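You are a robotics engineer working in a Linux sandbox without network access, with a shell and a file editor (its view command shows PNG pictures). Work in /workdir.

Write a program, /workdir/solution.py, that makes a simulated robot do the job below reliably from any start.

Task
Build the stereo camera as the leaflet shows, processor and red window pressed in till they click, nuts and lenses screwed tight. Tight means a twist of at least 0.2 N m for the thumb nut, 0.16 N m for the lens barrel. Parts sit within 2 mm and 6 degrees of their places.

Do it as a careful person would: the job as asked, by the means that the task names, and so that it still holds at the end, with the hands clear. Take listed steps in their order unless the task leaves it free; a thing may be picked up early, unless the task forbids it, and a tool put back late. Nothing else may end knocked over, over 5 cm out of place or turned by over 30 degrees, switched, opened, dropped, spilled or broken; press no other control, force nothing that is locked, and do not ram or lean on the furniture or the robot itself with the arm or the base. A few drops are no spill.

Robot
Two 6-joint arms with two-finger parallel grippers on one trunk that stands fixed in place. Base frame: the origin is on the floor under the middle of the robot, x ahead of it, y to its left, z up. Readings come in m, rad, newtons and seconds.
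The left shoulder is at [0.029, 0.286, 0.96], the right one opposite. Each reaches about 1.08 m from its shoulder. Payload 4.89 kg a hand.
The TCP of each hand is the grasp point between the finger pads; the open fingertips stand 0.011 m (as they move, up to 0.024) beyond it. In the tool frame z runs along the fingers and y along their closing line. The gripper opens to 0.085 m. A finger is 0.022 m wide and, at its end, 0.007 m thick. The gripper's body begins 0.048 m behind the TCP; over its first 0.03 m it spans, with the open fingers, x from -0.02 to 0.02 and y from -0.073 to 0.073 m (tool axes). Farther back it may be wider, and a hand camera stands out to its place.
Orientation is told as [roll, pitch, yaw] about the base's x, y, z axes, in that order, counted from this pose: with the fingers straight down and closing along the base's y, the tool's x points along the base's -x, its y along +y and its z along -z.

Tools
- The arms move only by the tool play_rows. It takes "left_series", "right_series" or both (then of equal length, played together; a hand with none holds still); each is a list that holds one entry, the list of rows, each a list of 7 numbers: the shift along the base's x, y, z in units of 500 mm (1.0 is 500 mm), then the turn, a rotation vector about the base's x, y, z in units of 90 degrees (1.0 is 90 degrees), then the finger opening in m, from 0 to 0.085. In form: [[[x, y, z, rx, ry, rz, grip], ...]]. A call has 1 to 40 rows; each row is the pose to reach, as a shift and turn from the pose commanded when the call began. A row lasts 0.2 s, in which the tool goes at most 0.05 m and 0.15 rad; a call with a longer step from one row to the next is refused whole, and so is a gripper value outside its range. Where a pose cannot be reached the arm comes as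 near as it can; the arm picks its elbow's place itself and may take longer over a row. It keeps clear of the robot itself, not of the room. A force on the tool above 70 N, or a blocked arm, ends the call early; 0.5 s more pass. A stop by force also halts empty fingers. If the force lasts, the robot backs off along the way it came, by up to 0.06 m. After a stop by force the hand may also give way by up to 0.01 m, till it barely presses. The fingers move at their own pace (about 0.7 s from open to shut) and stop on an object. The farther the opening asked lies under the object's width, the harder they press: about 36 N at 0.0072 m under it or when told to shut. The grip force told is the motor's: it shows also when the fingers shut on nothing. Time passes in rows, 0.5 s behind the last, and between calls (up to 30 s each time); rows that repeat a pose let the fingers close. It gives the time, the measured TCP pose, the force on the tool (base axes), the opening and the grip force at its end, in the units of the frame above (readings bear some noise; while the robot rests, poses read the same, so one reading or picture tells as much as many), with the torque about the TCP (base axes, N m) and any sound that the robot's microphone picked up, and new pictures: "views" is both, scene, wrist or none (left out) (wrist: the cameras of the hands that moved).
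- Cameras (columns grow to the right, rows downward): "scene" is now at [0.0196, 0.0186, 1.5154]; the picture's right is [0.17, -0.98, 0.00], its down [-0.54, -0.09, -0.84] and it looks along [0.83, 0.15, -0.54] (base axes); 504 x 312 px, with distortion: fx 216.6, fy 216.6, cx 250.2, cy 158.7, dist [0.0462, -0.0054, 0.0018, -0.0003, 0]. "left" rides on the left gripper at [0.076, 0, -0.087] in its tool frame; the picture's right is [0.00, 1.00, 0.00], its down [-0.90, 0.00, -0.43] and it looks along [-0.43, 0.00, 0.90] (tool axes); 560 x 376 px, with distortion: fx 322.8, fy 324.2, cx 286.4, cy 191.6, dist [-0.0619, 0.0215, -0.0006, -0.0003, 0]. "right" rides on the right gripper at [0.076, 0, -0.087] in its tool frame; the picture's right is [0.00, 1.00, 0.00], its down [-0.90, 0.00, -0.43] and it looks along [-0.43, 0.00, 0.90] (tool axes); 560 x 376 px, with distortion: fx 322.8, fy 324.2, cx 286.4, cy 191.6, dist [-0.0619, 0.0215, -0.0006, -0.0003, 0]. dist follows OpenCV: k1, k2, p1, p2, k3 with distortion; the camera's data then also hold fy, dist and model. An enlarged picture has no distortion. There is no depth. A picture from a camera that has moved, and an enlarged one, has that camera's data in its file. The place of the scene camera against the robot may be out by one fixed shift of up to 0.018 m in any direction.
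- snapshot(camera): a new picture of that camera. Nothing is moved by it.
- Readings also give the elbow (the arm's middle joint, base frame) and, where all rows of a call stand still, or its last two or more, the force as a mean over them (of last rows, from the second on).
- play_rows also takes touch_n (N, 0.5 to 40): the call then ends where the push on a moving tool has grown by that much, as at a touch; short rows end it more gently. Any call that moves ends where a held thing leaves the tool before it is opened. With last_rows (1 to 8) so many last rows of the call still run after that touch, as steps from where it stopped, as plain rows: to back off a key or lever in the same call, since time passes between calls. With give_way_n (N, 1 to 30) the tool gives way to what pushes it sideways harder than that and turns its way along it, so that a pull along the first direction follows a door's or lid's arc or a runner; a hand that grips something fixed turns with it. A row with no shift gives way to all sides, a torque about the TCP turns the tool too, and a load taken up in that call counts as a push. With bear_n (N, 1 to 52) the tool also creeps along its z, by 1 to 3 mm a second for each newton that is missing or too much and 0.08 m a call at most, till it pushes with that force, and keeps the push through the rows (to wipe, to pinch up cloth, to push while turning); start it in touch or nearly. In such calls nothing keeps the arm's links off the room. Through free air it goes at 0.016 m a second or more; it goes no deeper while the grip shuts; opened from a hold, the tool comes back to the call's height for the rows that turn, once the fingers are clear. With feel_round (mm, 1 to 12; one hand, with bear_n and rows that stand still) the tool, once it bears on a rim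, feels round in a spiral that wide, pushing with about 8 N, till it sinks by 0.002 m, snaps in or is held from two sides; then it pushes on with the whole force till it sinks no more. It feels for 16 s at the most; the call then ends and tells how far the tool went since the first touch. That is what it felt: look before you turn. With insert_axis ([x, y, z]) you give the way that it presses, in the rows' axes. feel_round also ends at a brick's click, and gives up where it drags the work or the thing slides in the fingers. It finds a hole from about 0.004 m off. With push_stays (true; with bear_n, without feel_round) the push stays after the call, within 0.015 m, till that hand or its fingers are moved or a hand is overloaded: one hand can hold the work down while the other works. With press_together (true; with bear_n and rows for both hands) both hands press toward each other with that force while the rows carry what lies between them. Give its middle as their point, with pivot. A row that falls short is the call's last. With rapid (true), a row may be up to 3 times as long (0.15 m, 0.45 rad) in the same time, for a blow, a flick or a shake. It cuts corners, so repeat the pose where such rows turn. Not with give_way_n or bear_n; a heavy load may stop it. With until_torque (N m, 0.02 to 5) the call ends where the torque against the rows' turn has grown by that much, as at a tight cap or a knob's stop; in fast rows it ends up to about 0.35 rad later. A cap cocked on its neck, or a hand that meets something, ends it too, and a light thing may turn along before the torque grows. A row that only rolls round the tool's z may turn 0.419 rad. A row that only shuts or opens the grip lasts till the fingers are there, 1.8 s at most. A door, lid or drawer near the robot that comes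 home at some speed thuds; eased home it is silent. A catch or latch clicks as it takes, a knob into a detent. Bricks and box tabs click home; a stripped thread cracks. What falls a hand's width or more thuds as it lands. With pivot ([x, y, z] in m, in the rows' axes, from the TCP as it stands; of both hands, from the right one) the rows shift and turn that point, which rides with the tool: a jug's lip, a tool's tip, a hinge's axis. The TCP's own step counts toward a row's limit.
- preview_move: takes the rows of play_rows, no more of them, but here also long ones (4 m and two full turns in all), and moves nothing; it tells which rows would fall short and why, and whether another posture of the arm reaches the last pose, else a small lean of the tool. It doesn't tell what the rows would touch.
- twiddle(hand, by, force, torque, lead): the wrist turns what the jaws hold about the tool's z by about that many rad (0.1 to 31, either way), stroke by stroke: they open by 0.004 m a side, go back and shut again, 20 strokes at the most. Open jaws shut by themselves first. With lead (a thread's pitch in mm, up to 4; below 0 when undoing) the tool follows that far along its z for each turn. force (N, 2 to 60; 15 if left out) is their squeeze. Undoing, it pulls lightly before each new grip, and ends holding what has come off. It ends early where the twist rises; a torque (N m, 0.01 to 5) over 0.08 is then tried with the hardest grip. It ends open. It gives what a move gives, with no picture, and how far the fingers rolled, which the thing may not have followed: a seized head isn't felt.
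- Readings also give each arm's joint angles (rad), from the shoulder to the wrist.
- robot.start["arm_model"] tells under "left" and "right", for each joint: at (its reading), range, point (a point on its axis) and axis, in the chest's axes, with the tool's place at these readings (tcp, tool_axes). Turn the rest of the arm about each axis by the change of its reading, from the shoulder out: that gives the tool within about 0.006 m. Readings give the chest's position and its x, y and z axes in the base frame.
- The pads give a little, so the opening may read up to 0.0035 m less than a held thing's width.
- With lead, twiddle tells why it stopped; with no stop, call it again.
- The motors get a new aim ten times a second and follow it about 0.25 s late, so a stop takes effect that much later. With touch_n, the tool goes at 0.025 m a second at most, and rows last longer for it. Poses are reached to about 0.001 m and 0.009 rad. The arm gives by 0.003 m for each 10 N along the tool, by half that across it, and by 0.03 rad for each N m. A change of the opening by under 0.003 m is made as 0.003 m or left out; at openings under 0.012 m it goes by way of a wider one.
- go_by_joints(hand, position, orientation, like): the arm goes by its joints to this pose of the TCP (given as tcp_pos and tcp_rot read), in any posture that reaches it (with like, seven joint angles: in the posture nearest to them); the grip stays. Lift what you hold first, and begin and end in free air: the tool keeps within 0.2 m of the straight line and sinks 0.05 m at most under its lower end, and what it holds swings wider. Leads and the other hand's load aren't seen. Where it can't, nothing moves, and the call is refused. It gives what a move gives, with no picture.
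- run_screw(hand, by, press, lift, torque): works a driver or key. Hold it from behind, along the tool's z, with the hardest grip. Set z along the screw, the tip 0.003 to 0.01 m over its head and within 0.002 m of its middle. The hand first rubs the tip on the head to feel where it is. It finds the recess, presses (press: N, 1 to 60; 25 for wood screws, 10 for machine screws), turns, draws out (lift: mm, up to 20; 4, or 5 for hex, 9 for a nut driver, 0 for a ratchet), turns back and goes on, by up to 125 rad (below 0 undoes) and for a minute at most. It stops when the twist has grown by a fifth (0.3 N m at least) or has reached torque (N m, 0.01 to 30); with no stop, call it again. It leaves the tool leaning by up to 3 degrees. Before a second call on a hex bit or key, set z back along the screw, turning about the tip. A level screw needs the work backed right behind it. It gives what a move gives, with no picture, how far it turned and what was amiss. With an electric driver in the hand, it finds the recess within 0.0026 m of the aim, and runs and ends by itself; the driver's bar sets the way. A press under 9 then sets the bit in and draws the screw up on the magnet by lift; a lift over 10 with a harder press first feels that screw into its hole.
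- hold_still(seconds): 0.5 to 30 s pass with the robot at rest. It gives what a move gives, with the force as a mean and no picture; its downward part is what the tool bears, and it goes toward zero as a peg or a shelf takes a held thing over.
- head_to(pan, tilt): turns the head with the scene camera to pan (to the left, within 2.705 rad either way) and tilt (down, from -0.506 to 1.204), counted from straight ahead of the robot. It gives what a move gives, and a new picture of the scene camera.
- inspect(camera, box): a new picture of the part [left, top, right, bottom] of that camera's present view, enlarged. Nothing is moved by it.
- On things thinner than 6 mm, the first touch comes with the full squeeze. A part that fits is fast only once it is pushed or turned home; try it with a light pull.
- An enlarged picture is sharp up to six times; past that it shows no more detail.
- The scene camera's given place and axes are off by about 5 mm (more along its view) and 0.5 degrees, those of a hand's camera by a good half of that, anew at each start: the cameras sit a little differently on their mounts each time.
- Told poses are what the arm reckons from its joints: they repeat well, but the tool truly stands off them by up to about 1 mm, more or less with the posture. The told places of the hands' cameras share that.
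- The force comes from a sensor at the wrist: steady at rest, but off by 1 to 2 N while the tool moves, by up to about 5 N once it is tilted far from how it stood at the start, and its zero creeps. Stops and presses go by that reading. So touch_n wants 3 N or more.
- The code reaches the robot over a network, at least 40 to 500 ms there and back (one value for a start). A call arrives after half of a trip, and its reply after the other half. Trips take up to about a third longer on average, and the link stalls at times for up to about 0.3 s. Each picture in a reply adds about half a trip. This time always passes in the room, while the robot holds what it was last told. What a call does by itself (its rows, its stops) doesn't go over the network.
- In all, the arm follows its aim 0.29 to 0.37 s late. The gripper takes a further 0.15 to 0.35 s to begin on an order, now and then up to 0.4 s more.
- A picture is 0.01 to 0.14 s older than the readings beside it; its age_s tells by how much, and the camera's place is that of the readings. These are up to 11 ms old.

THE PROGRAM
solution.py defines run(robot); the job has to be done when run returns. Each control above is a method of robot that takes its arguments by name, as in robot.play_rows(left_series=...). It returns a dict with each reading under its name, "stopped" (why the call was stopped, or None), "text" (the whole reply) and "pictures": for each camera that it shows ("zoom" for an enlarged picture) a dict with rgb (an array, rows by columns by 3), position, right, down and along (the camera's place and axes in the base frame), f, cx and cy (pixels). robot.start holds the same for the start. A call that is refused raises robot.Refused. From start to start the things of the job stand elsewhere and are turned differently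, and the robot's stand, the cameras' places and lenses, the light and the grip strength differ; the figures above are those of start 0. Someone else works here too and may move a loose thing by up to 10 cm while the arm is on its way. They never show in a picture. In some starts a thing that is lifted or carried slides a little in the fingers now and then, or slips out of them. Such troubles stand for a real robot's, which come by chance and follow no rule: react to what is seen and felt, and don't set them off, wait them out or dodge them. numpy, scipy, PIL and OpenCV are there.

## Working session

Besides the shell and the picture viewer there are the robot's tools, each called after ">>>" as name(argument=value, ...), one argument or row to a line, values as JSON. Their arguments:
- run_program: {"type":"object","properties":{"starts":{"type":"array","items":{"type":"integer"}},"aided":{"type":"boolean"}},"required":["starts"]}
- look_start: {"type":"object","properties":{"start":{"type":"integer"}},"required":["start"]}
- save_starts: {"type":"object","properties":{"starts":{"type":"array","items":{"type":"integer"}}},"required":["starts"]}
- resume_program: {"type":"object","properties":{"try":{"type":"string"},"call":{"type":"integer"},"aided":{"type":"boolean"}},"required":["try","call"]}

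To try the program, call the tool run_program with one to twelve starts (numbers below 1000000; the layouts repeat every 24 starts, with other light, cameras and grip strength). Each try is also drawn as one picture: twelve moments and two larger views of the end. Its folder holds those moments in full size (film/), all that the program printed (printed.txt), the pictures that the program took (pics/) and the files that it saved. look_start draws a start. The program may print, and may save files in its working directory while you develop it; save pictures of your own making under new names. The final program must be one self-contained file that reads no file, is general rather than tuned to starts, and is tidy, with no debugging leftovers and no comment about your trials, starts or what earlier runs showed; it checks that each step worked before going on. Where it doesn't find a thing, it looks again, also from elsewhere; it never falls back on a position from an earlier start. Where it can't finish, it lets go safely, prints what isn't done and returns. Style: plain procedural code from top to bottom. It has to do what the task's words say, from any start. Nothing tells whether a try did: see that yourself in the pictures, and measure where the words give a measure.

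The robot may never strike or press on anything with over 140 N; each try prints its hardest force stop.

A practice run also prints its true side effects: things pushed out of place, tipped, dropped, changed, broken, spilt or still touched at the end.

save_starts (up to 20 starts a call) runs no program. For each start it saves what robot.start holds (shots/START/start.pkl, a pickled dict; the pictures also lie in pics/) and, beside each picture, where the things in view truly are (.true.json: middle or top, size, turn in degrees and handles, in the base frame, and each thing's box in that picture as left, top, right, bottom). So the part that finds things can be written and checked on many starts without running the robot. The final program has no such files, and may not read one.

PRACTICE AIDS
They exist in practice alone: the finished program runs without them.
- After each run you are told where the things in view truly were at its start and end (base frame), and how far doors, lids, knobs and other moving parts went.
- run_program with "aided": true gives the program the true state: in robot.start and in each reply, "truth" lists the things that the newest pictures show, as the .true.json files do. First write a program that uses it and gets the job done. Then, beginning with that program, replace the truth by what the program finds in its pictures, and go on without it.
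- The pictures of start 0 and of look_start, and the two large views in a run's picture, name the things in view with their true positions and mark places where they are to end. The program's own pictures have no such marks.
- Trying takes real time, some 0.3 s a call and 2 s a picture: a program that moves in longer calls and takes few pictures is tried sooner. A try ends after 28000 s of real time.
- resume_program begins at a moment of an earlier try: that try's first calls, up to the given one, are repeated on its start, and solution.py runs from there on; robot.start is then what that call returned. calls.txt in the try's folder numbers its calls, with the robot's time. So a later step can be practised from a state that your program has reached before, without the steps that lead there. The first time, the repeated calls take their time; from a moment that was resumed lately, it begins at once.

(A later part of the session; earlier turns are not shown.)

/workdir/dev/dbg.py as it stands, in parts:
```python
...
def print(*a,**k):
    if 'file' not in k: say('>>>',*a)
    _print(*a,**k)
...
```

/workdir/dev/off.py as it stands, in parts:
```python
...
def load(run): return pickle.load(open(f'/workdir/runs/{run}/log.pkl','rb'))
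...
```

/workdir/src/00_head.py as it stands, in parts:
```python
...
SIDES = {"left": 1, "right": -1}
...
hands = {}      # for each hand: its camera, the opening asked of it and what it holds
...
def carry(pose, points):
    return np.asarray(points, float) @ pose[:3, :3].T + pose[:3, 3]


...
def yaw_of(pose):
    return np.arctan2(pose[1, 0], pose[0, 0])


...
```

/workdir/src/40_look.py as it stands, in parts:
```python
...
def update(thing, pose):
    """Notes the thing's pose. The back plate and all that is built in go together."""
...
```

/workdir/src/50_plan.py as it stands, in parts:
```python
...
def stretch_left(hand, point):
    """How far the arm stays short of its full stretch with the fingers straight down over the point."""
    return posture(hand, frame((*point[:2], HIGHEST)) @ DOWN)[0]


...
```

```bash
cd /workdir; cat src/70_build.py
```

```text
# ---------------------------------------------------------------- Building in

NUDGES = ((0, 0, 0), (0.7, 0, 0), (-0.7, 0, 0), (0, 0.7, 0), (0, -0.7, 0))


def base_of(step):
    """The part that this step's part goes into."""
    if step["kind"] == "filter":
        return built("board", step["x"])
    return built("cover" if step["kind"] in ("window", "lens") else "plate", 0)


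def height_of(thing):
    return thing["pose"][2, 3] - TABLE


def find_work(hand):
    """Looks from high up for where the camera lies now."""
    top = built("cover", 0) or built("plate", 0)
    rise_over(hand, top["pose"][0, 3] - 60, top["pose"][1, 3], 200)
    view = zoom(hand, top["pose"][:3, 3], 240)
    bench["astray"] = not (locate(hand, top, view) or locate(hand, top, view, 120, 0.7))


def sight_place(hand, step, end):
    """Holds the part just beside its place, so that the camera can measure what it goes into."""
    over = raised(end, step["over"] - step["rest"] + 15) @ inv(hands[hand]["in_hand"])
    if step["kind"] == "cover":
        inward = np.sign(end[:3, 1] @ (hands[hand]["shoulder"] - end[:3, 3])) * end[:3, 1]
        aside, point, radius = frame(80 * inward) @ over @ frame(-45 * X), carry(over, 70 * X), 90
    else:
        aside, point, radius = over @ frame(-(PARTS[step["kind"]]["radius"] + 18) * X), end[:3, 3], 42
    travel(hand, raised(aside, max(0, clear_height(hand, aside) - aside[2, 3])))
    if not locate(hand, base_of(step), zoom(hand, (*point[:2], end[2, 3]), radius)):
        bench["astray"] = True
        raise Setback(f"the {name_of(base_of(step))} is not where it was")


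def insert(step):
    """Brings the step's part, lowers it into its place by feel and lets go. Gives the hand, which stays there."""
    hand, end = fetch(step["kind"], bench["work"] @ frame((step["x"], 0, step["rest"])))
    thing, seat = hands[hand]["load"], inv(bench["work"]) @ end
    sight_place(hand, step, end)
    check_hold(hand)
    for nudge in NUDGES:
        goal = upright(bench["work"] @ frame(nudge) @ seat, TABLE + step["rest"]) @ inv(hands[hand]["in_hand"])
        goal = upright(goal @ DOWN, goal[2, 3]) @ DOWN
        over = raised(goal, step["over"] - step["rest"])
        go(hand, raised(over, max(aim(hand)[2, 3] - over[2, 3], 3)), 18)
        if move(hand, raised(over, 3), 4, touch_n=6):
            move(hand, over, 4, touch_n=6)
        check_hold(hand)
        move(hand, raised(goal, 0.5 if step["kind"] in PRESSED else -2), 1.2, touch_n=4)
        if height_of(thing) > step["rest"] + 1.5:
            bear(hand, 5)
        if height_of(thing) < step["entered"]:
            let_go(hand, RELEASE_ROOM)
            thing["seat"] = seat
            return hand
        go(hand, raised(aim(hand), over[2, 3] + 3 - aim(hand)[2, 3]), 4)
    raise Setback(f"the {name_of(thing)} does not go into its place")


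def confirm(hand, step, height):
    """Lifts the hand and makes sure that the step's part sits in its place, at this height."""
    thing = built(step["kind"], step["x"])
    model = PARTS[thing["kind"]]
    hands[hand]["opening"] = max(hands[hand]["opening"], model["width"] + RELEASE_ROOM)
    go(hand, raised(aim(hand), model["height"] + 8), 10)
    set_fingers(hand, model["width"] + 30)
    view = zoom(hand, thing["pose"][:3, 3] + model["height"] / 2 * Z, min(model["radius"] + 28, 70))
    if step["kind"] != "cover":
        locate(hand, base_of(step), view, 12)
    place = bench["work"] @ frame((step["x"], 0, height), yaw_of(thing["seat"]) * Z)
    pose, share = measure(hand, thing, view, place, 4, tilt=0.01)
    off = twist(inv(place) @ pose)
    if share < 0.5 or norm(off[:3]) > 1.6 or norm(off[3:]) > 0.07:
        forget(thing)
        raise Setback(f"the {model['name']} does not sit right")
    thing.update(pose=pose, seat=inv(bench["work"]) @ place)


def come_over(thing):
    """Brings a hand over a part that is built in, measures it there and gives the hand."""
    model, options = PARTS[thing["kind"]], takes(thing, thing["pose"], RELEASE_ROOM)
    if not options:
        raise Setback(f"neither hand can get at the {model['name']}")
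    _, hand, hold = options[0]
    hands[hand]["opening"] = model["width"] + FINGER_ROOM
    travel(hand, raised(thing["pose"] @ hold, model["height"] + 10))
    if not locate(hand, thing, close_up(hand, thing, 14)):
        forget(thing)
        raise Setback(f"the {model['name']} is no longer in its place")
    return hand


def down_at(hand, point):
    """The tool straight down at the point, turned as it is now."""
    return frame(point, yaw_of(aim(hand) @ DOWN) * Z) @ DOWN


def press(hand, thing):
    """Pushes the part home with the shut fingertips, harder each time, until it clicks."""
    top = down_at(hand, carry(thing["pose"], (PRESSED[thing["kind"]] + tip_reach(0)) * Z))
    set_fingers(hand, 0)
    go(hand, raised(top, 7), 10)
    move(hand, raised(top, -3), 1.2, touch_n=3)
    for force in (20, 32, 45):
        bear(hand, force)
        if bench["clicked"]:
            break
    go(hand, raised(aim(hand), 10), 4)
    if not bench["clicked"]:
        raise Setback(f"the {name_of(thing)} has not clicked")


def stroke(hand, thing, angle, pace, torque, push=0):
    """Takes a new grip on the part and turns it clockwise by the angle, following its thread and bearing down
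    with the push, as a share of the grip. Tells whether the twist rose to the torque before the end."""
    model = PARTS[thing["kind"]]
    point = carry(thing["pose"], (model["grip_at"] + tip_reach(model["width"]) + (3 if push else 0)) * Z)
    if spin(hand, down_at(hand, point), angle / 2, 0.4):
        raise Setback(f"the fingers met something beside the {model['name']}")
    set_fingers(hand, 0)
    if abs(gap_of(hand) - model["width"]) > 2.5:
        raise Setback(f"the fingers missed the {model['name']}")
    bearing = {"bear_n": push * float(reading(hand, "finger_force"))} if push else {}
    stopped = spin(hand, raised(aim(hand), -0.4), -angle / 2, pace, PITCH, until_torque=torque, **bearing)
    set_fingers(hand, model["width"] + 8)
    if stopped and "torque" not in stopped:
        raise Setback(f"the {hand} arm was stopped: {stopped}")
    return bool(stopped)


def screw(hand, thing, step):
    """Runs the part down its thread and tightens it, bearing down so that the camera does not turn along."""
    model, tight = PARTS[thing["kind"]], SCREWED[thing["kind"]]
    grip = down_at(hand, carry(thing["pose"], (model["grip_at"] + tip_reach(model["width"])) * Z))
    set_fingers(hand, model["width"] + 8)
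    go(hand, raised(grip, model["height"]), 10)
    if not move(hand, grip, 4, touch_n=6):
        raise Setback(f"the fingers met something beside the {model['name']}")
    for _ in range(int((step["rest"] - step["home"]) / PITCH) + 7):
        stiff = stroke(hand, thing, 5.4, 0.4, 0.1)
        thing["seat"][2, 3] = max(thing["seat"][2, 3] - PITCH * (2.7 - roll_of(hand)) / (2 * pi), step["home"])
        update(thing, upright(thing["pose"], TABLE + thing["seat"][2, 3]))
        if stiff and any(stroke(hand, thing, 0.7, 0.05, tight + 0.02, 0.3) for _ in range(3)):
            stroke(hand, thing, 0.55, 0.07, tight + 0.12, 0.3)
            return
    raise Setback(f"the {model['name']} does not get tight")


def carry_out(step):
    thing = built(step["kind"], step["x"])
    if thing is None:
        bench["clicked"] = False
        hand = insert(step)
        confirm(hand, step, step["rest"])
        thing = built(step["kind"], step["x"])
    else:
        hand = come_over(thing)
    if step["kind"] in PRESSED:
        press(hand, thing)
        confirm(hand, step, step["home"])
    if step["kind"] in SCREWED:
        screw(hand, thing, step)
        confirm(hand, step, step["home"])
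        find_work(hand)


# ---------------------------------------------------------------- The job

def set_up(robot):
    bench.update(robot=robot, readings=robot.start, bare=np.zeros(CELLS.shape[:2], bool), clicked=False, astray=False)
    for hand in SIDES:
        picture = robot.start["pictures"][hand]
        axes = Rotation.from_matrix(np.column_stack([picture["right"], picture["down"], picture["along"]]))
        shoulder = np.add(robot.start["chest position"], robot.start["arm_model"][hand]["point"][0])
        hands[hand] = {"aim": tool(hand), "load": None, "opening": 85, "out": True, "shoulder": 1000 * shoulder,
                       "mount": inv(tool(hand)) @ frame(1000 * np.array(picture["position"]), axes.as_rotvec()),
                       "f": picture["f"], "centre": np.array([picture["cx"], picture["cy"]]),
                       "size": np.array(picture["rgb"].shape[1::-1])}


def look_over_table():
    for hand, side in SIDES.items():
        for y in (300, 200, 100):
            travel(hand, frame((680, side * y, TABLE + 210)) @ DOWN)
            if calibrate(hand):
                break
    survey()


def within_reach(pose):
    """Whether a hand gets to each place on the back plate when it lies so."""
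    return all(max(stretch_left(hand, carry(pose, step["x"] * X)) for hand in SIDES) > 12 for step in STEPS)


def lay_out_plate():
    """The camera is built where the back plate lies, unless that is too far off."""
    plate = find("plate")[0]
    if not within_reach(plate["pose"]) and not relay(plate, plate["pose"][:3, 3], within_reach):
        raise Setback("the back plate cannot be brought within reach")
    plate["seat"] = np.eye(4)
    update(plate, plate["pose"])


def free_hands():
    """Puts what a hand holds down on the table, or opens it from around what is fast."""
    for hand in SIDES:
        load = hands[hand]["load"]
        if load:
            spot = stopover(load, hand, inv(hands[hand]["in_hand"]), load["pose"][:3, 3], lambda spot: True)
            if spot is None:
                raise Setback(f"there is no room to put the {name_of(load)} down")
            set_down(hand, spot)
        elif hands[hand]["opening"] == 0:
            set_fingers(hand, gap_of(hand) + 8)


def take_stock():
    """After a setback: frees the hands and looks again at where it happened."""
    for hand in [hand for hand in SIDES if hands[hand]["out"]]:
        x, y = tool(hand)[:2, 3]
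        free_hands()
        if bench["astray"]:
            find_work(hand)
        rise_over(hand, x - 60, y)
        look_around(hand)


def persist(action, *arguments):
    """Tries the action again after each setback, and tells whether it came off."""
    for attempt in range(8):
        try:
            if attempt:
                take_stock()
            action(*arguments)
            return True
        except Setback as setback:
            print("Setback:", setback)
    return False


def withdraw():
    free_hands()
    for hand in SIDES:
        park(hand)


def run(robot):
    set_up(robot)
    undone = list(STEPS)
    if persist(look_over_table) and persist(lay_out_plate):
        while undone and persist(carry_out, undone[0]):
            undone.pop(0)
    persist(withdraw)
    if undone:
        print("Not done:", ", ".join(PARTS[step["kind"]]["name"] for step in undone))
    else:
        print("The stereo camera is built.")
```

```bash
cd /workdir; cat dev/t_fall.py; echo ------; cat dev/dbg.py; echo ------; cat dev/mk.py; echo -----; cat dev/b_drop.py; echo ----; cat dev/off.py; cat dev/tr.sh
```

```text
exec(open('/workdir/dev/off.py').read())
import time
sys.path.insert(0,'/workdir/dev')
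from mont import mont
ANY=np.zeros(3)
TINT={'processor':PURPLE,'projector':GOLD,'board':GREEN,'filter':RED,'nut':GREY,'window':RED,'lens':DARK}
DRUMS={'projector':[(7,0,24)],'filter':[(9,0,13.5)],'nut':[(8,0,5),(12.6,5,15)],'window':[(7,0,4),(11,4,15.5)],'lens':[(12.5,0,6),(16,6,32.7)]}
def contour(kind,pose,view):
    if pose[2,2]>0.75 or kind=='board': return PARTS[kind]['edges']
    eye=carry(inv(pose),view['pose'][:3,3]); E=[]
    if kind=='processor':
        for sx,sy,lo,hi in ((22,38,0,1.6),(16,26,1.6,18)):
            E+=[rectangle(sx,sy,z,ANY) for z in (lo,hi)]+[line((s*sx/2,t*sy/2,lo),(s*sx/2,t*sy/2,hi),s*X+t*Y,ANY) for s in(1,-1) for t in (1,-1)]
        return np.concatenate(E)
    side=np.cross(Z,eye); side/=norm(side)
    for r,lo,hi in DRUMS[kind]:
        E+=[ring(r-0.2,lo+0.2,ANY),ring(r-0.2,hi-0.2,ANY)]+[line(s*r*side+lo*Z,s*r*side+hi*Z,s*side,ANY,step=1.3) for s in(1,-1)]
    m=PARTS[kind]['edges']; marks=m[(np.sum(m[:,0]*m[:,2],1)<-1)|((kind=='lens')&(abs(m[:,0,2]-29.7)<1))]
    return np.concatenate([*E,marks])
def along(change,edges):
    tint=edges[:,4]
    return np.where(tint.any(1),np.sum(change*tint,-1),norm(change,axis=-1)/1.7)
def match(view, edges, pose, reach):
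    at, normal = outline(edges, pose, view)
    span = reach * view["f"] / np.median(project(view, carry(pose, edges[:, 0]))[1])
    steps = 0.5 * np.arange(-int(2 * span) - 5, int(2 * span) + 6)
    profiles = sample(view["image"], at + steps[:, None,None] * normal)
    slope = along(-8 * gaussian_filter1d(profiles, 2.0, axis=0, order=1, mode="nearest"),edges).T
    before, here, after = slope[:, :-2], slope[:, 1:-1], slope[:, 2:]
    merit = np.where((here >= before) & (here > after), here, 0) * np.exp(-0.5 * (steps[1:-1] / (0.8 * span + 1)) ** 2)
    offset = steps[1:-1] + 0.25 * (before - after) / np.minimum(before - 2 * here + after, -1e-9)
    offset = np.take_along_axis(offset, merit.argmax(1)[:, None], 1)
    found = merit.max(1) > THR
    return edges[found, 0], (at + offset * normal)[found], normal[found]
THR=6
def sights_of(kind,pose,views,solids):
    own=posed(PARTS[kind]['solids'],pose,-0.7)
    return [(v,in_sight(contour(kind,pose,v),pose,v,np.concatenate([own,solids]))) for v in views]
def search2(sights,pose,shifts,grain):
    score=np.zeros(len(shifts))
    for view,edges in sights:
        if not len(edges): continue
        scale=view['f']/project(view,pose[:3,3])[1]
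        across=outline(edges,pose,view)[1]*max(0.7*grain*scale,1)
        at=project(view,carry(pose,edges[:,0])+shifts[:,None])[0]
        contrast=sample(view['blur'],at-across)-sample(view['blur'],at+across)
        score+=np.tanh(along(contrast,edges)/25).sum(1)
    n=sum(len(e) for _,e in sights)
    return score.max()-0.4*n,frame(shifts[score.argmax()])@pose
def attitudes(kind):
    period=PARTS[kind]['period']
    spins=np.arange(0,period or 0.1,pi/9)
    slants=[np.zeros(3)]+[frame(turn=a*pi/3*Z)[:3,0]*0.45 for a in range(6)]
    up=[frame(turn=s)@frame(turn=t*Z) for s in slants for t in spins]
    over=[frame(turn=a*pi/9*Z)@frame(turn=pi/2*Y)@frame(turn=t*Z) for a in range(18) for t in np.arange(0,period or 0.1,pi/2)]+[frame(turn=pi*Y)@frame(turn=t*Z) for t in spins]
    return up,over
def examine(kind,views,p,solids):
    model=PARTS[kind]; mid=frame(-model['height']/2*Z)
    near=solids[gaps(p[None],solids)<50]
    for poses,sure in zip(attitudes(kind),(0.72,0)):
        poses=[frame(p)@q@mid for q in poses]
        tried=sorted((search2(sights_of(kind,q,views,near),q,grid((6,6,9),1.5 if not sure else 3),1.3 if not sure else 2.5) for q in poses),key=lambda t:-t[0])[:6]
        res=[]
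        for sc,q in tried:
            for _ in range(2):
                S=sights_of(kind,q,views,near)
                if min(len(e) for _,e in S)<8: share=0;break
                q,share=fit(S,q,(5,5,5,0.15,0.15,0.15 if model['period'] else 1e-4),q)
            res.append((share,sc,0,q,sum(len(e) for _,e in S),S))
        res=sorted(res,key=lambda r:-(r[0]-0.25)*r[4])
        if res[0][0]>sure: return res
NAMES={'processor':'processor','projector':'dot','board':'sensor','filter':'filter','nut':'thumb','window':'projector w','lens':'lens'}
if __name__=='__main__':
  ims=[];names=[]; rng=np.random.default_rng(0)
  for d in sys.argv[2:]:
    for i,e in enumerate(pickle.load(open(f'/workdir/runs/{d}/drops.pkl','rb'))):
        things[:]=e['things']; kind=e['kind']; views=[big(v) for v,_ in e['views']]
        for v in views: v['blur']=cv2.GaussianBlur(v['image'],(0,0),1.0)
        tr=[t for t in e['truth'] if t['name'].startswith(NAMES[kind]) and not any(norm(1000*np.array(t['centre'][:2])-o['pose'][:2,3])<8 for o in things) and norm(1000*np.array(t['centre'][:2])-e['at'][:2])<60]
        for t in tr[:1]:
            t0=time.time(); c0=1000*np.array(t['centre']); res=examine(kind,views,c0+rng.uniform(-3,3,3),solids_around())
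            share,sc,vv,q,n,S=res[0]; c=carry(q,PARTS[kind]['height']/2*Z); tilt=np.degrees(np.arccos(np.clip(q[2,2],-1,1)))
            alt=max([r[0] for r in res if r[3][:3,2]@q[:3,2]<0.8]+[0])
            print(d[-2:],i,'%-9s'%kind,'%.0fs'%(time.time()-t0),'s%.2f sh%.2f/%.2f n%3d t%3.0f true %3d err %.1f'%(sc,share,alt,n,tilt,t.get('tilt',0),norm(c-c0)),'' if abs(tilt-t.get('tilt',0))<10 else 'BAD',flush=True)
            for v,ed in S:
                x,y=project(v,c0)[0].astype(int); x=np.clip(x,50,510); y=np.clip(y,50,326); im=cv2.resize(v['image'][y-50:y+50,x-50:x+50].astype(np.uint8),None,fx=2.2,fy=2.2,interpolation=cv2.INTER_CUBIC)
                for p in project(v,carry(q,ed[:,0]))[0]: cv2.circle(im,tuple((((p-[x-50,y-50])+0.5)*2.2*16-8).astype(int)),12,(255,255,0),-1,cv2.LINE_AA,4)
                if share<0.7 or abs(tilt-t.get('tilt',0))>=10: ims.append(im[:,:,::-1]); names.append(f"{d[-2:]}.{i} {share:.2f}")
  mont(ims,9,sys.argv[1],names,size=(220,220),rgb=False)
------


# ---- dev logging
import pickle,time as _time
np.set_printoptions(suppress=True,linewidth=220,precision=2)
SHOT=[0]; CALLS=[0]; LOG=[]; OUT=open('trace.txt','w'); QUIET=[0]
def say(*a): print('[%4.0f c%d]'%(bench['readings']['t'],CALLS[0]),*a,file=OUT,flush=True)
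_print=print
def print(*a,**k):
    if 'file' not in k: say('>>>',*a)
    _print(*a,**k)
def overlay(name,view,pts):
    im=(255*(np.clip(view['image'],0,255)/255)**0.75).astype(np.uint8)
    im=cv2.resize(im,None,fx=1.5,fy=1.5,interpolation=cv2.INTER_CUBIC)
    for p in pts: cv2.circle(im,tuple(((p+0.5)*24-8).astype(int)),18,(255,255,0),-1,cv2.LINE_AA,4)
    cv2.imwrite('v%03d_%s.jpg'%(SHOT[0],name),im[:,:,::-1]); SHOT[0]+=1
def small(v): return dict(v,image=cv2.imencode('.jpg',v['image'].round().astype(np.uint8),[cv2.IMWRITE_JPEG_QUALITY,97,cv2.IMWRITE_JPEG_SAMPLING_FACTOR,cv2.IMWRITE_JPEG_SAMPLING_FACTOR_444])[1])
_measure=measure; TRIED=[]
def measure(hand,thing,view,pose0,*a,**k):
    pose,share=_measure(hand,thing,view,pose0,*a,**k)
    if QUIET[0]: TRIED.append((thing['kind'],share,pose,view)); return pose,share
    d=twist(inv(pose0)@pose); e=sighting(hand,thing,pose,view)[1]
    say('   see',SHOT[0],thing['kind'],'share %.2f n %d'%(share,len(e)),'d',d[:3],np.degrees(d[3:]),'at',pose[:3,3])
    LOG.append(dict(shot=SHOT[0],kind=thing['kind'],hand=hand,view=small(view),pose0=pose0,pose=pose,tool=tool(hand),gap=gap_of(hand),edges=e.astype(np.float32),share=share,args=(a,k),others=[(t['kind'],t['pose'].copy()) for t in things if t is not thing]))
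    overlay(thing['kind'],view,project(view,carry(pose,e[:,0]))[0])
    return pose,share
_identify=identify
def identify(hand,view,pixels):
    QUIET[0]=1; TRIED.clear(); r=_identify(hand,view,pixels); QUIET[0]=0
    at=on_level(view,pixels,TABLE+10).mean(0)[:2]
    if TRIED:
        T=sorted(TRIED,key=lambda t:-t[1]); k,s,p,v=T[0]
        say('  blob',SHOT[0],at.round(),len(pixels),'->',r and r['kind'],r and r['pose'][:2,3],r and '%.0f'%np.degrees(yaw_of(r['pose'])),[(t[0],round(float(t[1]),2)) for t in T[:3]])
        LOG.append(dict(shot=SHOT[0],kind='blob',hand=hand,view=small(v),wide=small(view),pixels=pixels.astype(np.int16),tool=tool(hand),gap=gap_of(hand),tried=[t[:3] for t in T],others=[(t['kind'],t['pose'].copy()) for t in things]))
        overlay('blob_'+k,v,project(v,carry(p,sighting(hand,{'kind':k,'seat':None},p,v)[1][:,0]))[0])
    return r
def st(hand):
    r=bench['readings']; load=hands[hand]['load']
    return 'p %s F %s T %s gap %.1f/%.0f %s %s %s'%(tool(hand)[:3,3],reading(hand,'wrist_force'),reading(hand,'ft_torque'),gap_of(hand),reading(hand,'finger_force'),(r['stopped'] or '')[:80].replace('stopped in ','').replace('the force on the tool changed by as much as was asked','touch'),r['text'].partition('heard:')[2][:40].strip(),'load %s'%(inv(bench['work'])@load['pose'])[:3,3] if load and 'work' in bench else '')
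_call=call; TRUTH={}
def call(control,**a):
    r=_call(control,**a); CALLS[0]+=1
    for t in r.get('truth') or []: TRUTH[(t['name'],round(t['centre'][0],2),round(t['centre'][1],2))]=(CALLS[0],t)
    if control=='play_rows':
        hand='left' if 'left_series' in a else 'right'; o={k:v for k,v in a.items() if 'series' not in k}
        if r['stopped'] or 'heard' in r['text'] or 'bear_n' in o or 'until_torque' in o: say('     ',hand,o,st(hand),'roll %.2f'%roll_of(hand))
    return r
def truths(since=3):
    return [(t['name'][:9],*[int(round(1000*c)) for c in t['centre']],int(t['yaw']),int(t.get('tilt',0))) for c,t in TRUTH.values() if c>CALLS[0]-since]
_confirm=confirm
def confirm(hand,step,h):
    try: _confirm(hand,step,h)
    finally: say('   truth',truths(1))
_look=look_around
def look_around(hand):
    c=CALLS[0]; _look(hand)
    if 'work' in bench: say('   truth',truths(CALLS[0]-c))
def traced(name,show=lambda *a:''):
    f=globals()[name]
    def g(*a,**k):
        say(name,show(*a)); t=_time.process_time(); return f(*a,**k)
    globals()[name]=g
traced('pick',lambda hand,t,hold:(hand,t['kind'],t['pose'][:2,3],'lean %.2f'%np.arccos(min(1,-hold[2,2])),'posture',np.array(posture(hand,t['pose']@hold))))
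traced('set_down',lambda hand,spot:(hand,spot[:2,3],'%.0f'%np.degrees(yaw_of(spot))))
traced('survey',lambda *a:a); traced('take_stock'); traced('look_around',lambda h:(h,tool(h)[:3,3])); traced('make_room',lambda t,p:t['kind']); traced('confirm',lambda h,s,z:(s['kind'],z))
traced('let_go',lambda h,r:st(h))
_forget=forget
def forget(t): say('forget',t['kind'],t['pose'][:3,3]); _forget(t)
_calibrate=calibrate
def calibrate(hand):
    m=hands[hand]['mount']; r=_calibrate(hand); say('calibrate',hand,r,twist(inv(m)@hands[hand]['mount'])*[1,1,1,1e3,1e3,1e3]); return r
def save(name):
    pickle.dump(dict(hands=hands,things=things,call=CALLS[0],bench={k:v for k,v in bench.items() if k not in ('robot','readings')}),open('state_%s.pkl'%name,'wb'))
def restore(robot,blob):
    import base64,zlib
    s=pickle.loads(zlib.decompress(base64.b64decode(blob))); bench.update(s['bench'],robot=robot,readings=robot.start); things[:]=s['things']; hands.update(s['hands']); CALLS[0]=s['call']
    if 'left_tcp_pos' not in robot.start:
        bench['readings']=robot.hold_still(seconds=0.5); CALLS[0]+=1
_carry_out=carry_out
def carry_out(step):
    i=[k for k,s in enumerate(STEPS) if s is step][0]
    say('=== step',i,step['kind'],step['x']); save('%02d_c%d'%(i,CALLS[0])); _carry_out(step)
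_lay=lay_out_plate
def lay_out_plate():
    say('found',len(things),sorted((t['kind'],*t['pose'][:2,3].round().astype(int).tolist()) for t in things)); cv2.imwrite('bare.png',255*bench['bare'].astype(np.uint8)); save('found_c%d'%CALLS[0]); _lay()
_run=run
def run(robot):
    try:
        if 'BLOB' in globals(): restore(robot,BLOB); body(robot)
        elif 'body' in globals(): set_up(robot); body(robot)
        else: _run(robot)
    finally: say('cpu %.0f'%_time.process_time()); pickle.dump(LOG,open('log.pkl','wb'))
def rest_from(i):
    undone=STEPS[i:]
    while undone and persist(carry_out,undone[0]): undone.pop(0)
    persist(withdraw); print('undone',len(undone))
------
# mk.py [clean | BODY.py [state.pkl]]
import sys,base64,glob,pickle,zlib
parts=sorted(glob.glob('/workdir/src/[0-9]*.py'))
s=''.join(open(p).read() for p in parts)
a=sys.argv[1:]
if a!=['clean']:
    s+=open('/workdir/dev/dbg.py').read()
    if a: s+=open(a[0]).read()
    if len(a)>1:
        b=open(a[1],'rb').read(); s+='\nBLOB=%r\n'%base64.b64encode(zlib.compress(b)).decode(); print('call',pickle.loads(b)['call'])
open('/workdir/solution.py','w').write(s)
compile(s,'solution.py','exec')
-----
def body(robot):
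    import os
    rng=np.random.default_rng(int(abs(robot.start['left_tcp_pos'][0])*1e4))
    if not things: look_over_table(); lay_out_plate()
    DATA=[]
    todo=[t for t in things if t['seat'] is None and t['kind'] not in ('cover','plate')]
    covered=built('cover',0) is not None
    for thing in todo:
        try:
            kind=thing['kind']
            onwork=(kind in ('nut','window','lens'))==covered and rng.random()<0.75
            ways=takes(thing,thing['pose'],leans=((0,0),) if onwork else ((0.5,0),(-0.5,0)))
            if onwork:
                x=[s['x'] for s in STEPS if s['kind']==kind]; at=carry(bench['work'],(rng.choice(x)+rng.uniform(-22,22),rng.uniform(-25,25),0))
                ways=[w for w in ways if stretch_left(w[1],at)>10]
            if not ways: continue
            _,hand,hold=ways[0]
            pick(hand,thing,hold)
            if onwork:
                g=down_at(hand,at); g[2,3]=clear_height(hand,g); travel(hand,g)
            else:
                a=aim(hand); at=a[:3,3].copy(); s=-np.sign((a[:3,2]@np.cross(Z,a[:3,1]))) 
                go(hand,raised(a,45),18); a=aim(hand)
                up=np.sign(a[2,0])   # camera side high?
                g=a@frame(turn=(rng.uniform(1.0,1.5) if up<0 else -rng.uniform(0.9,1.1))*Y*-1)
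                if g[2,2]>-0.35: g=a@frame(turn=(rng.uniform(1.0,1.4) if up<0 else -rng.uniform(0.9,1.1))*Y)
                say('lean',a[:3,2],g[:3,2]); go(hand,g,18)
            let_go(hand,FINGER_ROOM); forget(thing); go(hand,raised(aim(hand),60))
            views=[]
            for dx,dy in ((-60,-90),(-10,0),(-60,90)):
                rise_over(hand,at[0]+dx,at[1]+dy,170)
                v=zoom(hand,(*at[:2],TABLE+15),80); views.append((small(v),tool(hand)))
                overlay('drop_'+kind,v,[])
            say('drop',kind,onwork,at,[t for t in truths(1) if t[-1] or np.hypot(t[1]-at[0],t[2]-at[1])<60])
            DATA.append(dict(kind=kind,at=at,hand=hand,views=views,onwork=onwork,truth=[t for c,t in TRUTH.values() if c==CALLS[0]],things=[dict(t) for t in things],work=bench['work']))
        except Setback as e:
            print('Setback',e); free_hands()
    pickle.dump(DATA,open('drops.pkl','wb'))
----
# offline access to the program's functions and logged views
import glob,pickle,sys,numpy as np
np.set_printoptions(suppress=True,linewidth=220,precision=2)
src=''.join(open(p).read() for p in sorted(glob.glob('/workdir/src/[0-9]*.py')))
exec(compile(src,'src','exec'))
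def load(run): return pickle.load(open(f'/workdir/runs/{run}/log.pkl','rb'))
def big(v): return dict(v,image=cv2.imdecode(v['image'],1).astype(np.float32))
def stage(e):
    global tool,gap_of
    tool=lambda h:e['tool']; gap_of=lambda h:e['gap']
    things[:]=[{'kind':k,'pose':p,'seat':None} for k,p in e['others']]
    return big(e['view'])
#!/bin/bash
# tr.sh RUN : compact trace
sed -E 's/row [0-9]+ \([a-z]+ hand\): the torque grew by the amount asked; the commanded[a-z ]*/TRIG/; s/row [0-9]+ \([a-z]+ hand\): the force on the tool changed by as much as was( a| as| ask)? */TOUCH /; s/, \[0.[0-9]+, 0.[0-9]+, 0.7[0-9]+\]//g; s/\(.front co., [0-9.-]+\), //; s/array//g; s/  +/ /g; s/([0-9]\.[0-9]{2})[0-9]+/\1/g' /workdir/runs/$1/trace.txt | cut -c1-${W:-200}
```

```bash
cd /workdir; ls runs | tail -30; ls runs/032_start25; cat dev/vs.py; cat dev/mont.py
```

```text
021_start11
022_start11
023_start1
023_start8
024_start1
024_start8
024_start9
025_start2
025_start8
025_start9
026_start2
027_start2
028_start2
029_start2
030_start2
031_start0
031_start10
031_start11
031_start3
031_start4
031_start5
031_start6
031_start7
031_start8
032_start25
032_start27
032_start28
032_start30
032_start32
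032_start33
bare.png
calls.txt
drops.pkl
film
film.png
log.pkl
pics
printed.txt
solution.py
state_found_c47.pkl
trace.txt
v000_blob_board.jpg
v001_blob_window.jpg
v002_blob_nut.jpg
v003_blob_filter.jpg
v004_blob_projector.jpg
v005_blob_cover.jpg
v006_blob_lens.jpg
v007_blob_filter.jpg
v008_blob_filter.jpg
v009_blob_nut.jpg
v010_blob_board.jpg
v011_blob_lens.jpg
v012_blob_processor.jpg
v013_blob_plate.jpg
v014_window.jpg
v015_window.jpg
v016_drop_window.jpg
v017_drop_window.jpg
v018_drop_window.jpg
v019_nut.jpg
v020_nut.jpg
v021_drop_nut.jpg
v022_drop_nut.jpg
v023_drop_nut.jpg
v024_projector.jpg
v025_projector.jpg
v026_drop_projector.jpg
v027_drop_projector.jpg
v028_drop_projector.jpg
v029_lens.jpg
v030_lens.jpg
v031_filter.jpg
v032_filter.jpg
v033_drop_filter.jpg
v034_drop_filter.jpg
v035_drop_filter.jpg
v036_nut.jpg
v037_nut.jpg
v038_drop_nut.jpg
v039_drop_nut.jpg
v040_drop_nut.jpg
v041_board.jpg
v042_board.jpg
v043_drop_board.jpg
v044_drop_board.jpg
v045_drop_board.jpg
v046_lens.jpg
v047_lens.jpg
v048_drop_lens.jpg
v049_drop_lens.jpg
v050_drop_lens.jpg
v051_processor.jpg
v052_processor.jpg
v053_drop_processor.jpg
v054_drop_processor.jpg
v055_drop_processor.jpg
import sys,glob,cv2
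sys.path.insert(0,'/workdir/dev')
from mont import mont
d=sys.argv[1]; fs=sorted(glob.glob(f'/workdir/runs/{d}/v*.jpg'))
sel=sys.argv[2:]
if sel and sel[0].isdigit(): fs=[f for f in fs if str(int(f.split('/v')[-1][:3])) in sel]
elif sel: fs=[f for f in fs if any(s in f.split('/')[-1] for s in sel)]
cols=2 if len(fs)<=4 else 3 if len(fs)<=9 else 4
mont([cv2.imread(f) for f in fs],cols,'m1',[f.split('/')[-1] for f in fs],size={2:(750,500),3:(560,376),4:(450,300)}[cols],rgb=False)
import numpy as np, cv2
def mont(ims,cols,name,labels=None,size=None,rgb=True):
    size=size or (560,376)
    rows=(len(ims)+cols-1)//cols
    out=np.zeros((rows*size[1],cols*size[0],3),np.uint8)
    for i,im in enumerate(ims):
        im=np.ascontiguousarray(im)
        if im.ndim==2: im=np.dstack([im]*3)
        im=im.astype(np.uint8)
        s=min(size[0]/im.shape[1],size[1]/im.shape[0])
        im=cv2.resize(im,(int(im.shape[1]*s),int(im.shape[0]*s)),interpolation=cv2.INTER_AREA if s<1 else cv2.INTER_CUBIC)
        if rgb: im=np.ascontiguousarray(im[:,:,::-1])
        if labels: cv2.putText(im,str(labels[i]),(4,14),cv2.FONT_HERSHEY_SIMPLEX,0.45,(0,255,255),1,cv2.LINE_AA)
        y,x=(i//cols)*size[1],(i%cols)*size[0]
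        out[y:y+im.shape[0],x:x+im.shape[1]]=im
    cv2.imwrite('/workdir/pics/'+name+'.png',out)
```

```bash
cd /workdir; for d in runs/02[0-9]_* runs/03[01]_*; do n=$(grep -c "" $d/trace.txt 2>/dev/null); s=$(grep -E ">>> Setback" $d/trace.txt 2>/dev/null | sed 's/>>> Setback://' | cut -c1-80 | tr '\n' ';' | cut -c1-420); echo "$(basename $d) $s"; done
```

```text
020_start11 
021_start11 
022_start11 
023_start1 
023_start8 
024_start1 
024_start8 [  86 c58]  the processor has slid in the fingers;[ 122 c77]  the processor has slid in the fingers;[ 319 c183]  the sensor board does not go into its place;[ 419 c238]  the sensor board does not go into its place;[ 520 c293]  the sensor board does not go into its place;[ 622 c348]  the sensor board does not go into its place;[ 723 c403]  the sensor board does not go into its place;[ 751 c415]  the sensor board is no
024_start9 [ 522 c297]  the back plate is not where it was;[ 917 c502]  the front cover is not where it was;
025_start2 
025_start8 
025_start9 
026_start2 
027_start2 
028_start2 
029_start2 
030_start2 
031_start0 [  89 c59]  the processor has slid in the fingers;[ 127 c77]  the processor slipped out of the fingers;[ 471 c258]  the thumb nut is not where it was;[ 901 c440]  neither hand can get at the lens barrel or its place;[ 909 c444]  neither hand can get at the lens barrel or its place;[ 912 c446]  neither hand can get at the lens barrel or its place;[ 915 c448]  neither hand can get at the lens barrel or its place;[ 917 
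031_start10 [ 429 c236]  the front cover has slid in the fingers;[ 676 c342]  the thumb nut slipped out of the fingers;[ 700 c356]  the thumb nut is not where it was;[ 726 c372]  the thumb nut is not where it was;[ 752 c388]  the thumb nut is not where it was;[ 778 c404]  the thumb nut is not where it was;[ 805 c420]  the thumb nut is not where it was;[ 832 c436]  the thumb nut is not where it was;[ 858 c452]  the thumb nut is n
031_start11 [  62 c50]  the processor is not where it was;[ 291 c183]  the filter cell slipped out of the fingers;
031_start3 
031_start4 
031_start5 [ 316 c210]  the front cover has slid in the fingers;[ 348 c227]  the front cover slipped out of the fingers;
031_start6 
031_start7 [  79 c57]  the processor slipped out of the fingers;[ 260 c157]  the sensor board slipped out of the fingers;[ 398 c257]  no sensor board is to be seen;[ 500 c323]  the thumb nut is not where it was;[ 507 c327]  neither hand can get at the sensor board or its place;[ 536 c342]  neither hand can get at the sensor board or its place;[ 586 c369]  the thumb nut slipped out of the fingers;[ 593 c374]  neither hand can ge
031_start8 
```

```bash
cd /workdir; for d in runs/031_*; do grep -B3 -A1 "slipped out" $d/trace.txt | grep -E "left the|pick|slipped" | cut -c1-220 | sed "s/^/$(basename $d) /"; done
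```

```text
031_start0 [ 125 c76]       left {} p [874.7  83.  807.9] F [0.2 0.1 0.3] T [0.01 0.01 0.01] gap 0.0/29 row 10 (left hand): the held thing left the tool; the commanded pose   load [-18.61  40.09  36.63] roll 0.57
031_start0 [ 125 c76] let_go p [874.7  83.  807.9] F [0.2 0.1 0.3] T [0.01 0.01 0.01] gap 0.0/29 row 10 (left hand): the held thing left the tool; the commanded pose   load [-18.61  40.09  36.63]
031_start0 [ 127 c77] >>> Setback: the processor slipped out of the fingers
031_start10 [ 674 c341]       right {} p [761.8 -57.8 812.9] F [0.1 0.  0. ] T [-0.01  0.02  0.03] gap 0.0/27 row 7 (right hand): the held thing left the tool; the commanded pose   load [216.28 -94.58  45.17] roll -0.05
031_start10 [ 674 c341] let_go p [761.8 -57.8 812.9] F [0.1 0.  0. ] T [-0.01  0.02  0.03] gap 0.0/27 row 7 (right hand): the held thing left the tool; the commanded pose   load [216.28 -94.58  45.17]
031_start10 [ 676 c342] >>> Setback: the thumb nut slipped out of the fingers
031_start11 [ 289 c182]       right {} p [ 729.  -190.5  817.8] F [0.3 0.1 0.2] T [-0.02  0.03  0.  ] gap 0.0/20 row 11 (right hand): the held thing left the tool; the commanded pose  load [-191.94  105.51   47.17] roll 0.01
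031_start11 [ 289 c182] let_go p [ 729.  -190.5  817.8] F [0.3 0.1 0.2] T [-0.02  0.03  0.  ] gap 0.0/20 row 11 (right hand): the held thing left the tool; the commanded pose  load [-191.94  105.51   47.17]
031_start11 [ 291 c183] >>> Setback: the filter cell slipped out of the fingers
031_start5 [ 346 c226]       left {} p [739.3 -59.6 812.6] F [-0.3  0.7  0.2] T [-0.08 -0.04 -0.01] gap 42.8/1 row 7 (left hand): the held thing left the tool; the commanded pose i  load [-69.27  99.02  46.75] roll -0.87
031_start5 [ 346 c226] let_go p [739.3 -59.6 812.6] F [-0.3  0.7  0.2] T [-0.08 -0.04 -0.01] gap 42.8/1 row 7 (left hand): the held thing left the tool; the commanded pose i  load [-69.27  99.02  46.75]
031_start5 [ 348 c227] >>> Setback: the front cover slipped out of the fingers
031_start7 [  77 c56]       left {} p [826.  289.8 818.2] F [ 0.5  0.4 -0.2] T [-0.02  0.07 -0.01] gap 0.0/25 row 5 (left hand): the held thing left the tool; the commanded pose i  load [-100.05  -80.66   47.01] roll 0.85
031_start7 [  77 c56] let_go p [826.  289.8 818.2] F [ 0.5  0.4 -0.2] T [-0.02  0.07 -0.01] gap 0.0/25 row 5 (left hand): the held thing left the tool; the commanded pose i  load [-100.05  -80.66   47.01]
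031_start7 [  79 c57] >>> Setback: the processor slipped out of the fingers
031_start7 [ 258 c156]       left {} p [827.3 220.4 814.9] F [-0.2 -0.1 -0.4] T [ 0.02 -0.03 -0.01] gap 0.0/20 row 20 (left hand): the held thing left the tool; the commanded pose   load [-99.45 -10.64  46.98] roll 0.35
031_start7 [ 258 c156] let_go p [827.3 220.4 814.9] F [-0.2 -0.1 -0.4] T [ 0.02 -0.03 -0.01] gap 0.0/20 row 20 (left hand): the held thing left the tool; the commanded pose   load [-99.45 -10.64  46.98]
031_start7 [ 260 c157] >>> Setback: the sensor board slipped out of the fingers
031_start7 [ 584 c368]       left {} p [799.7 100.  815.2] F [-0.2  0.   0. ] T [ 0.   -0.03 -0.03] gap 0.0/24 row 7 (left hand): the held thing left the tool; the commanded pose i  load [-70.35 109.03  47.12] roll -0.02
031_start7 [ 584 c368] let_go p [799.7 100.  815.2] F [-0.2  0.   0. ] T [ 0.   -0.03 -0.03] gap 0.0/24 row 7 (left hand): the held thing left the tool; the commanded pose i  load [-70.35 109.03  47.12]
031_start7 [ 586 c369] >>> Setback: the thumb nut slipped out of the fingers
```

```bash
cd /workdir; W=170 dev/tr.sh 024_start9 | grep -B6 -A8 "is not where it was" | head -50; grep -h "not where it was" runs/0[0-3]*/printed.txt | sort | uniq -c
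```

```text
[ 500 c286] see 71 nut share 0.87 n 75 d [-0.29 -0.29 -0.02] [-0.03 0.05 0. ] at [707.04 214.33 754.28]
[ 500 c286] === step 8 nut -113
[ 500 c286] pick ('left', 'nut', ([743.45, 392.28]), 'lean 0.00', 'posture', ([244.03, 0.16, -0.16]))
[ 507 c290] see 72 nut share 0.99 n 78 d [ 0.37 0.3 -0.01] [-0. 0. 0.] at [743.81 392.58 739.99]
[ 512 c294] see 73 nut share 0.84 n 75 d [-0.05 0.28 -0. ] [ 0.01 0. -0. ] at [743.76 392.86 739.99]
[ 522 c297] see 74 plate share 0.14 n 26 d [ 0.91 -0.1 -0. ] [-0. -0.01 2.9 ] at [741.19 107.57 740. ]
[ 522 c297] >>> Setback: the back plate is not where it was
[ 522 c297] take_stock 
[ 522 c297] set_down ('left', ([800., -80.]), '-42')
[ 532 c300] left {'touch_n': 4} p [800.5 -80.2 767.4] F [0.7 0.1 0.5] T [-0.05 0.09 0.04] gap 26.0/38 TOUCH load [-196.29 -0.19 -0.11] roll -0.28
[ 532 c300] let_go p [800.5 -80.2 767.4] F [0.7 0.1 0.5] T [-0.05 0.09 0.04] gap 26.0/38 TOUCH load [-196.29 -0.19 -0.11]
[ 540 c305] see 75 cover share 0.93 n 444 d [16.53 60.93 0.01] [ -0. -0.01 -32.17] at [677.81 104.76 750.01]
[ 546 c306] look_around ('left', ([737.7, -22.1, 999.5]))
[ 546 c307] === step 8 nut -113
[ 546 c307] pick ('right', 'nut', ([800.5, -80.5]), 'lean 0.00', 'posture', ([111.63, 0.26, 0.06]))
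--
[ 897 c490] left {'touch_n': 4} p [879.8 100.1 769. ] F [ 0.2 -0.3 1.9] T [0.05 0.12 0.02] gap 32.4/38 TOUCH load [ 50.92 -192.05 -0.07] roll -0.02
[ 897 c490] let_go p [879.8 100.1 769. ] F [ 0.2 -0.3 1.9] T [0.05 0.12 0.02] gap 32.4/38 TOUCH load [ 50.92 -192.05 -0.07]
[ 899 c491] pick ('left', 'lens', ([880.15, 100.1 ]), 'lean 0.00', 'posture', ([44.29, -0.22, -0.03]))
[ 904 c495] see 105 lens share 0.91 n 108 d [-0.05 -0.21 -0.16] [ 0.01 -0.04 0. ] at [880.1 99.89 739.84]
[ 911 c499] see 106 lens share 0.99 n 108 d [ 0.15 -0.07 -0.06] [0.03 0.04 0. ] at [880.25 99.83 739.78]
[ 917 c502] see 107 cover share 0.15 n 166 d [-1.57 -0.34 0.01] [ 0. 0.01 -4.16] at [681.3 103.18 750.01]
[ 917 c502] >>> Setback: the front cover is not where it was
[ 917 c502] take_stock 
[ 917 c502] set_down ('left', ([780., 20.]), '-0')
[ 927 c505] left {'touch_n': 4} p [779.7 20. 780.2] F [-0.3 -0.8 1.9] T [0.06 0.01 0.01] gap 32.4/38 TOUCH load [ -53.75 -118.03 -0.32] roll 0.09
[ 927 c505] let_go p [779.7 20. 780.2] F [-0.3 -0.8 1.9] T [0.06 0.01 0.01] gap 32.4/38 TOUCH load [ -53.75 -118.03 -0.32]
[ 936 c510] see 108 cover share 0.57 n 327 d [-0.43 12.89 -0. ] [ -0.02 -0. -11.06] at [668.9 107.95 750. ]
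[ 939 c511] look_around ('left', ([ 640. , 42.5, 1000. ]))
[ 939 c512] === step 11 lens -55
[ 939 c512] pick ('left', 'lens', ([780.15, 19.88]), 'lean 0.00', 'posture', ([101.29, -0.34, 0.08]))
      1 Setback the red window is not where it was
      1 Setback: the back plate is not where it was
      1 Setback: the front cover is not where it was
      1 Setback: the processor is not where it was
      1 Setback: the sensor board is not where it was
      9 Setback: the thumb nut is not where it was
```

```bash
cd /workdir; export OMP_NUM_THREADS=1; ls shots | head -40 | tr '\n' ' '; cat > /tmp/t1.py <<'E'
exec(open('/workdir/dev/off.py').read())
import json,os
for s in range(12):
    fs=glob.glob(f'/workdir/runs/0*_start{s}/state_found*.pkl')
    if not fs: continue
    st=pickle.load(open(sorted(fs)[-1],'rb')); hands.update(st['hands'])
    p=[t for t in st['things'] if t['kind']=='plate'][0]['pose']
    print(s,p[:2,3],round(np.degrees(yaw_of(p))),[round(max(stretch_left(h,carry(p,x*X)) for h in SIDES)) for x in (-113,-55,0,55,113)])
E
python3 /tmp/t1.py
```

```text
0 1 10 11 2 3 4 5 6 7 8 9 0 [842.06  50.25] -71 [121, 84, 47, 10, 17]
1 [822.77 113.12] -92 [121, 107, 90, 69, 44]
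2 [775.67 258.08] 79 [165, 173, 177, 176, 172]
3 [795.93 144.6 ] -90 [157, 143, 126, 105, 80]
4 [795.44 115.54] -96 [139, 129, 115, 99, 77]
5 [818.44  31.67] 104 [56, 44, 60, 94, 128]
6 [781.74  17.88] -88 [137, 112, 85, 93, 117]
7 [727.05 207.8 ] -179 [104, 159, 211, 262, 315]
8 [790.31  59.62] 88 [98, 73, 97, 118, 136]
9 [740.51 106.3 ] 107 [84, 124, 162, 197, 232]
10 [814.38 170.16] -79 [165, 142, 117, 89, 57]
11 [816.09   7.82] 95 [84, 65, 51, 80, 107]
```

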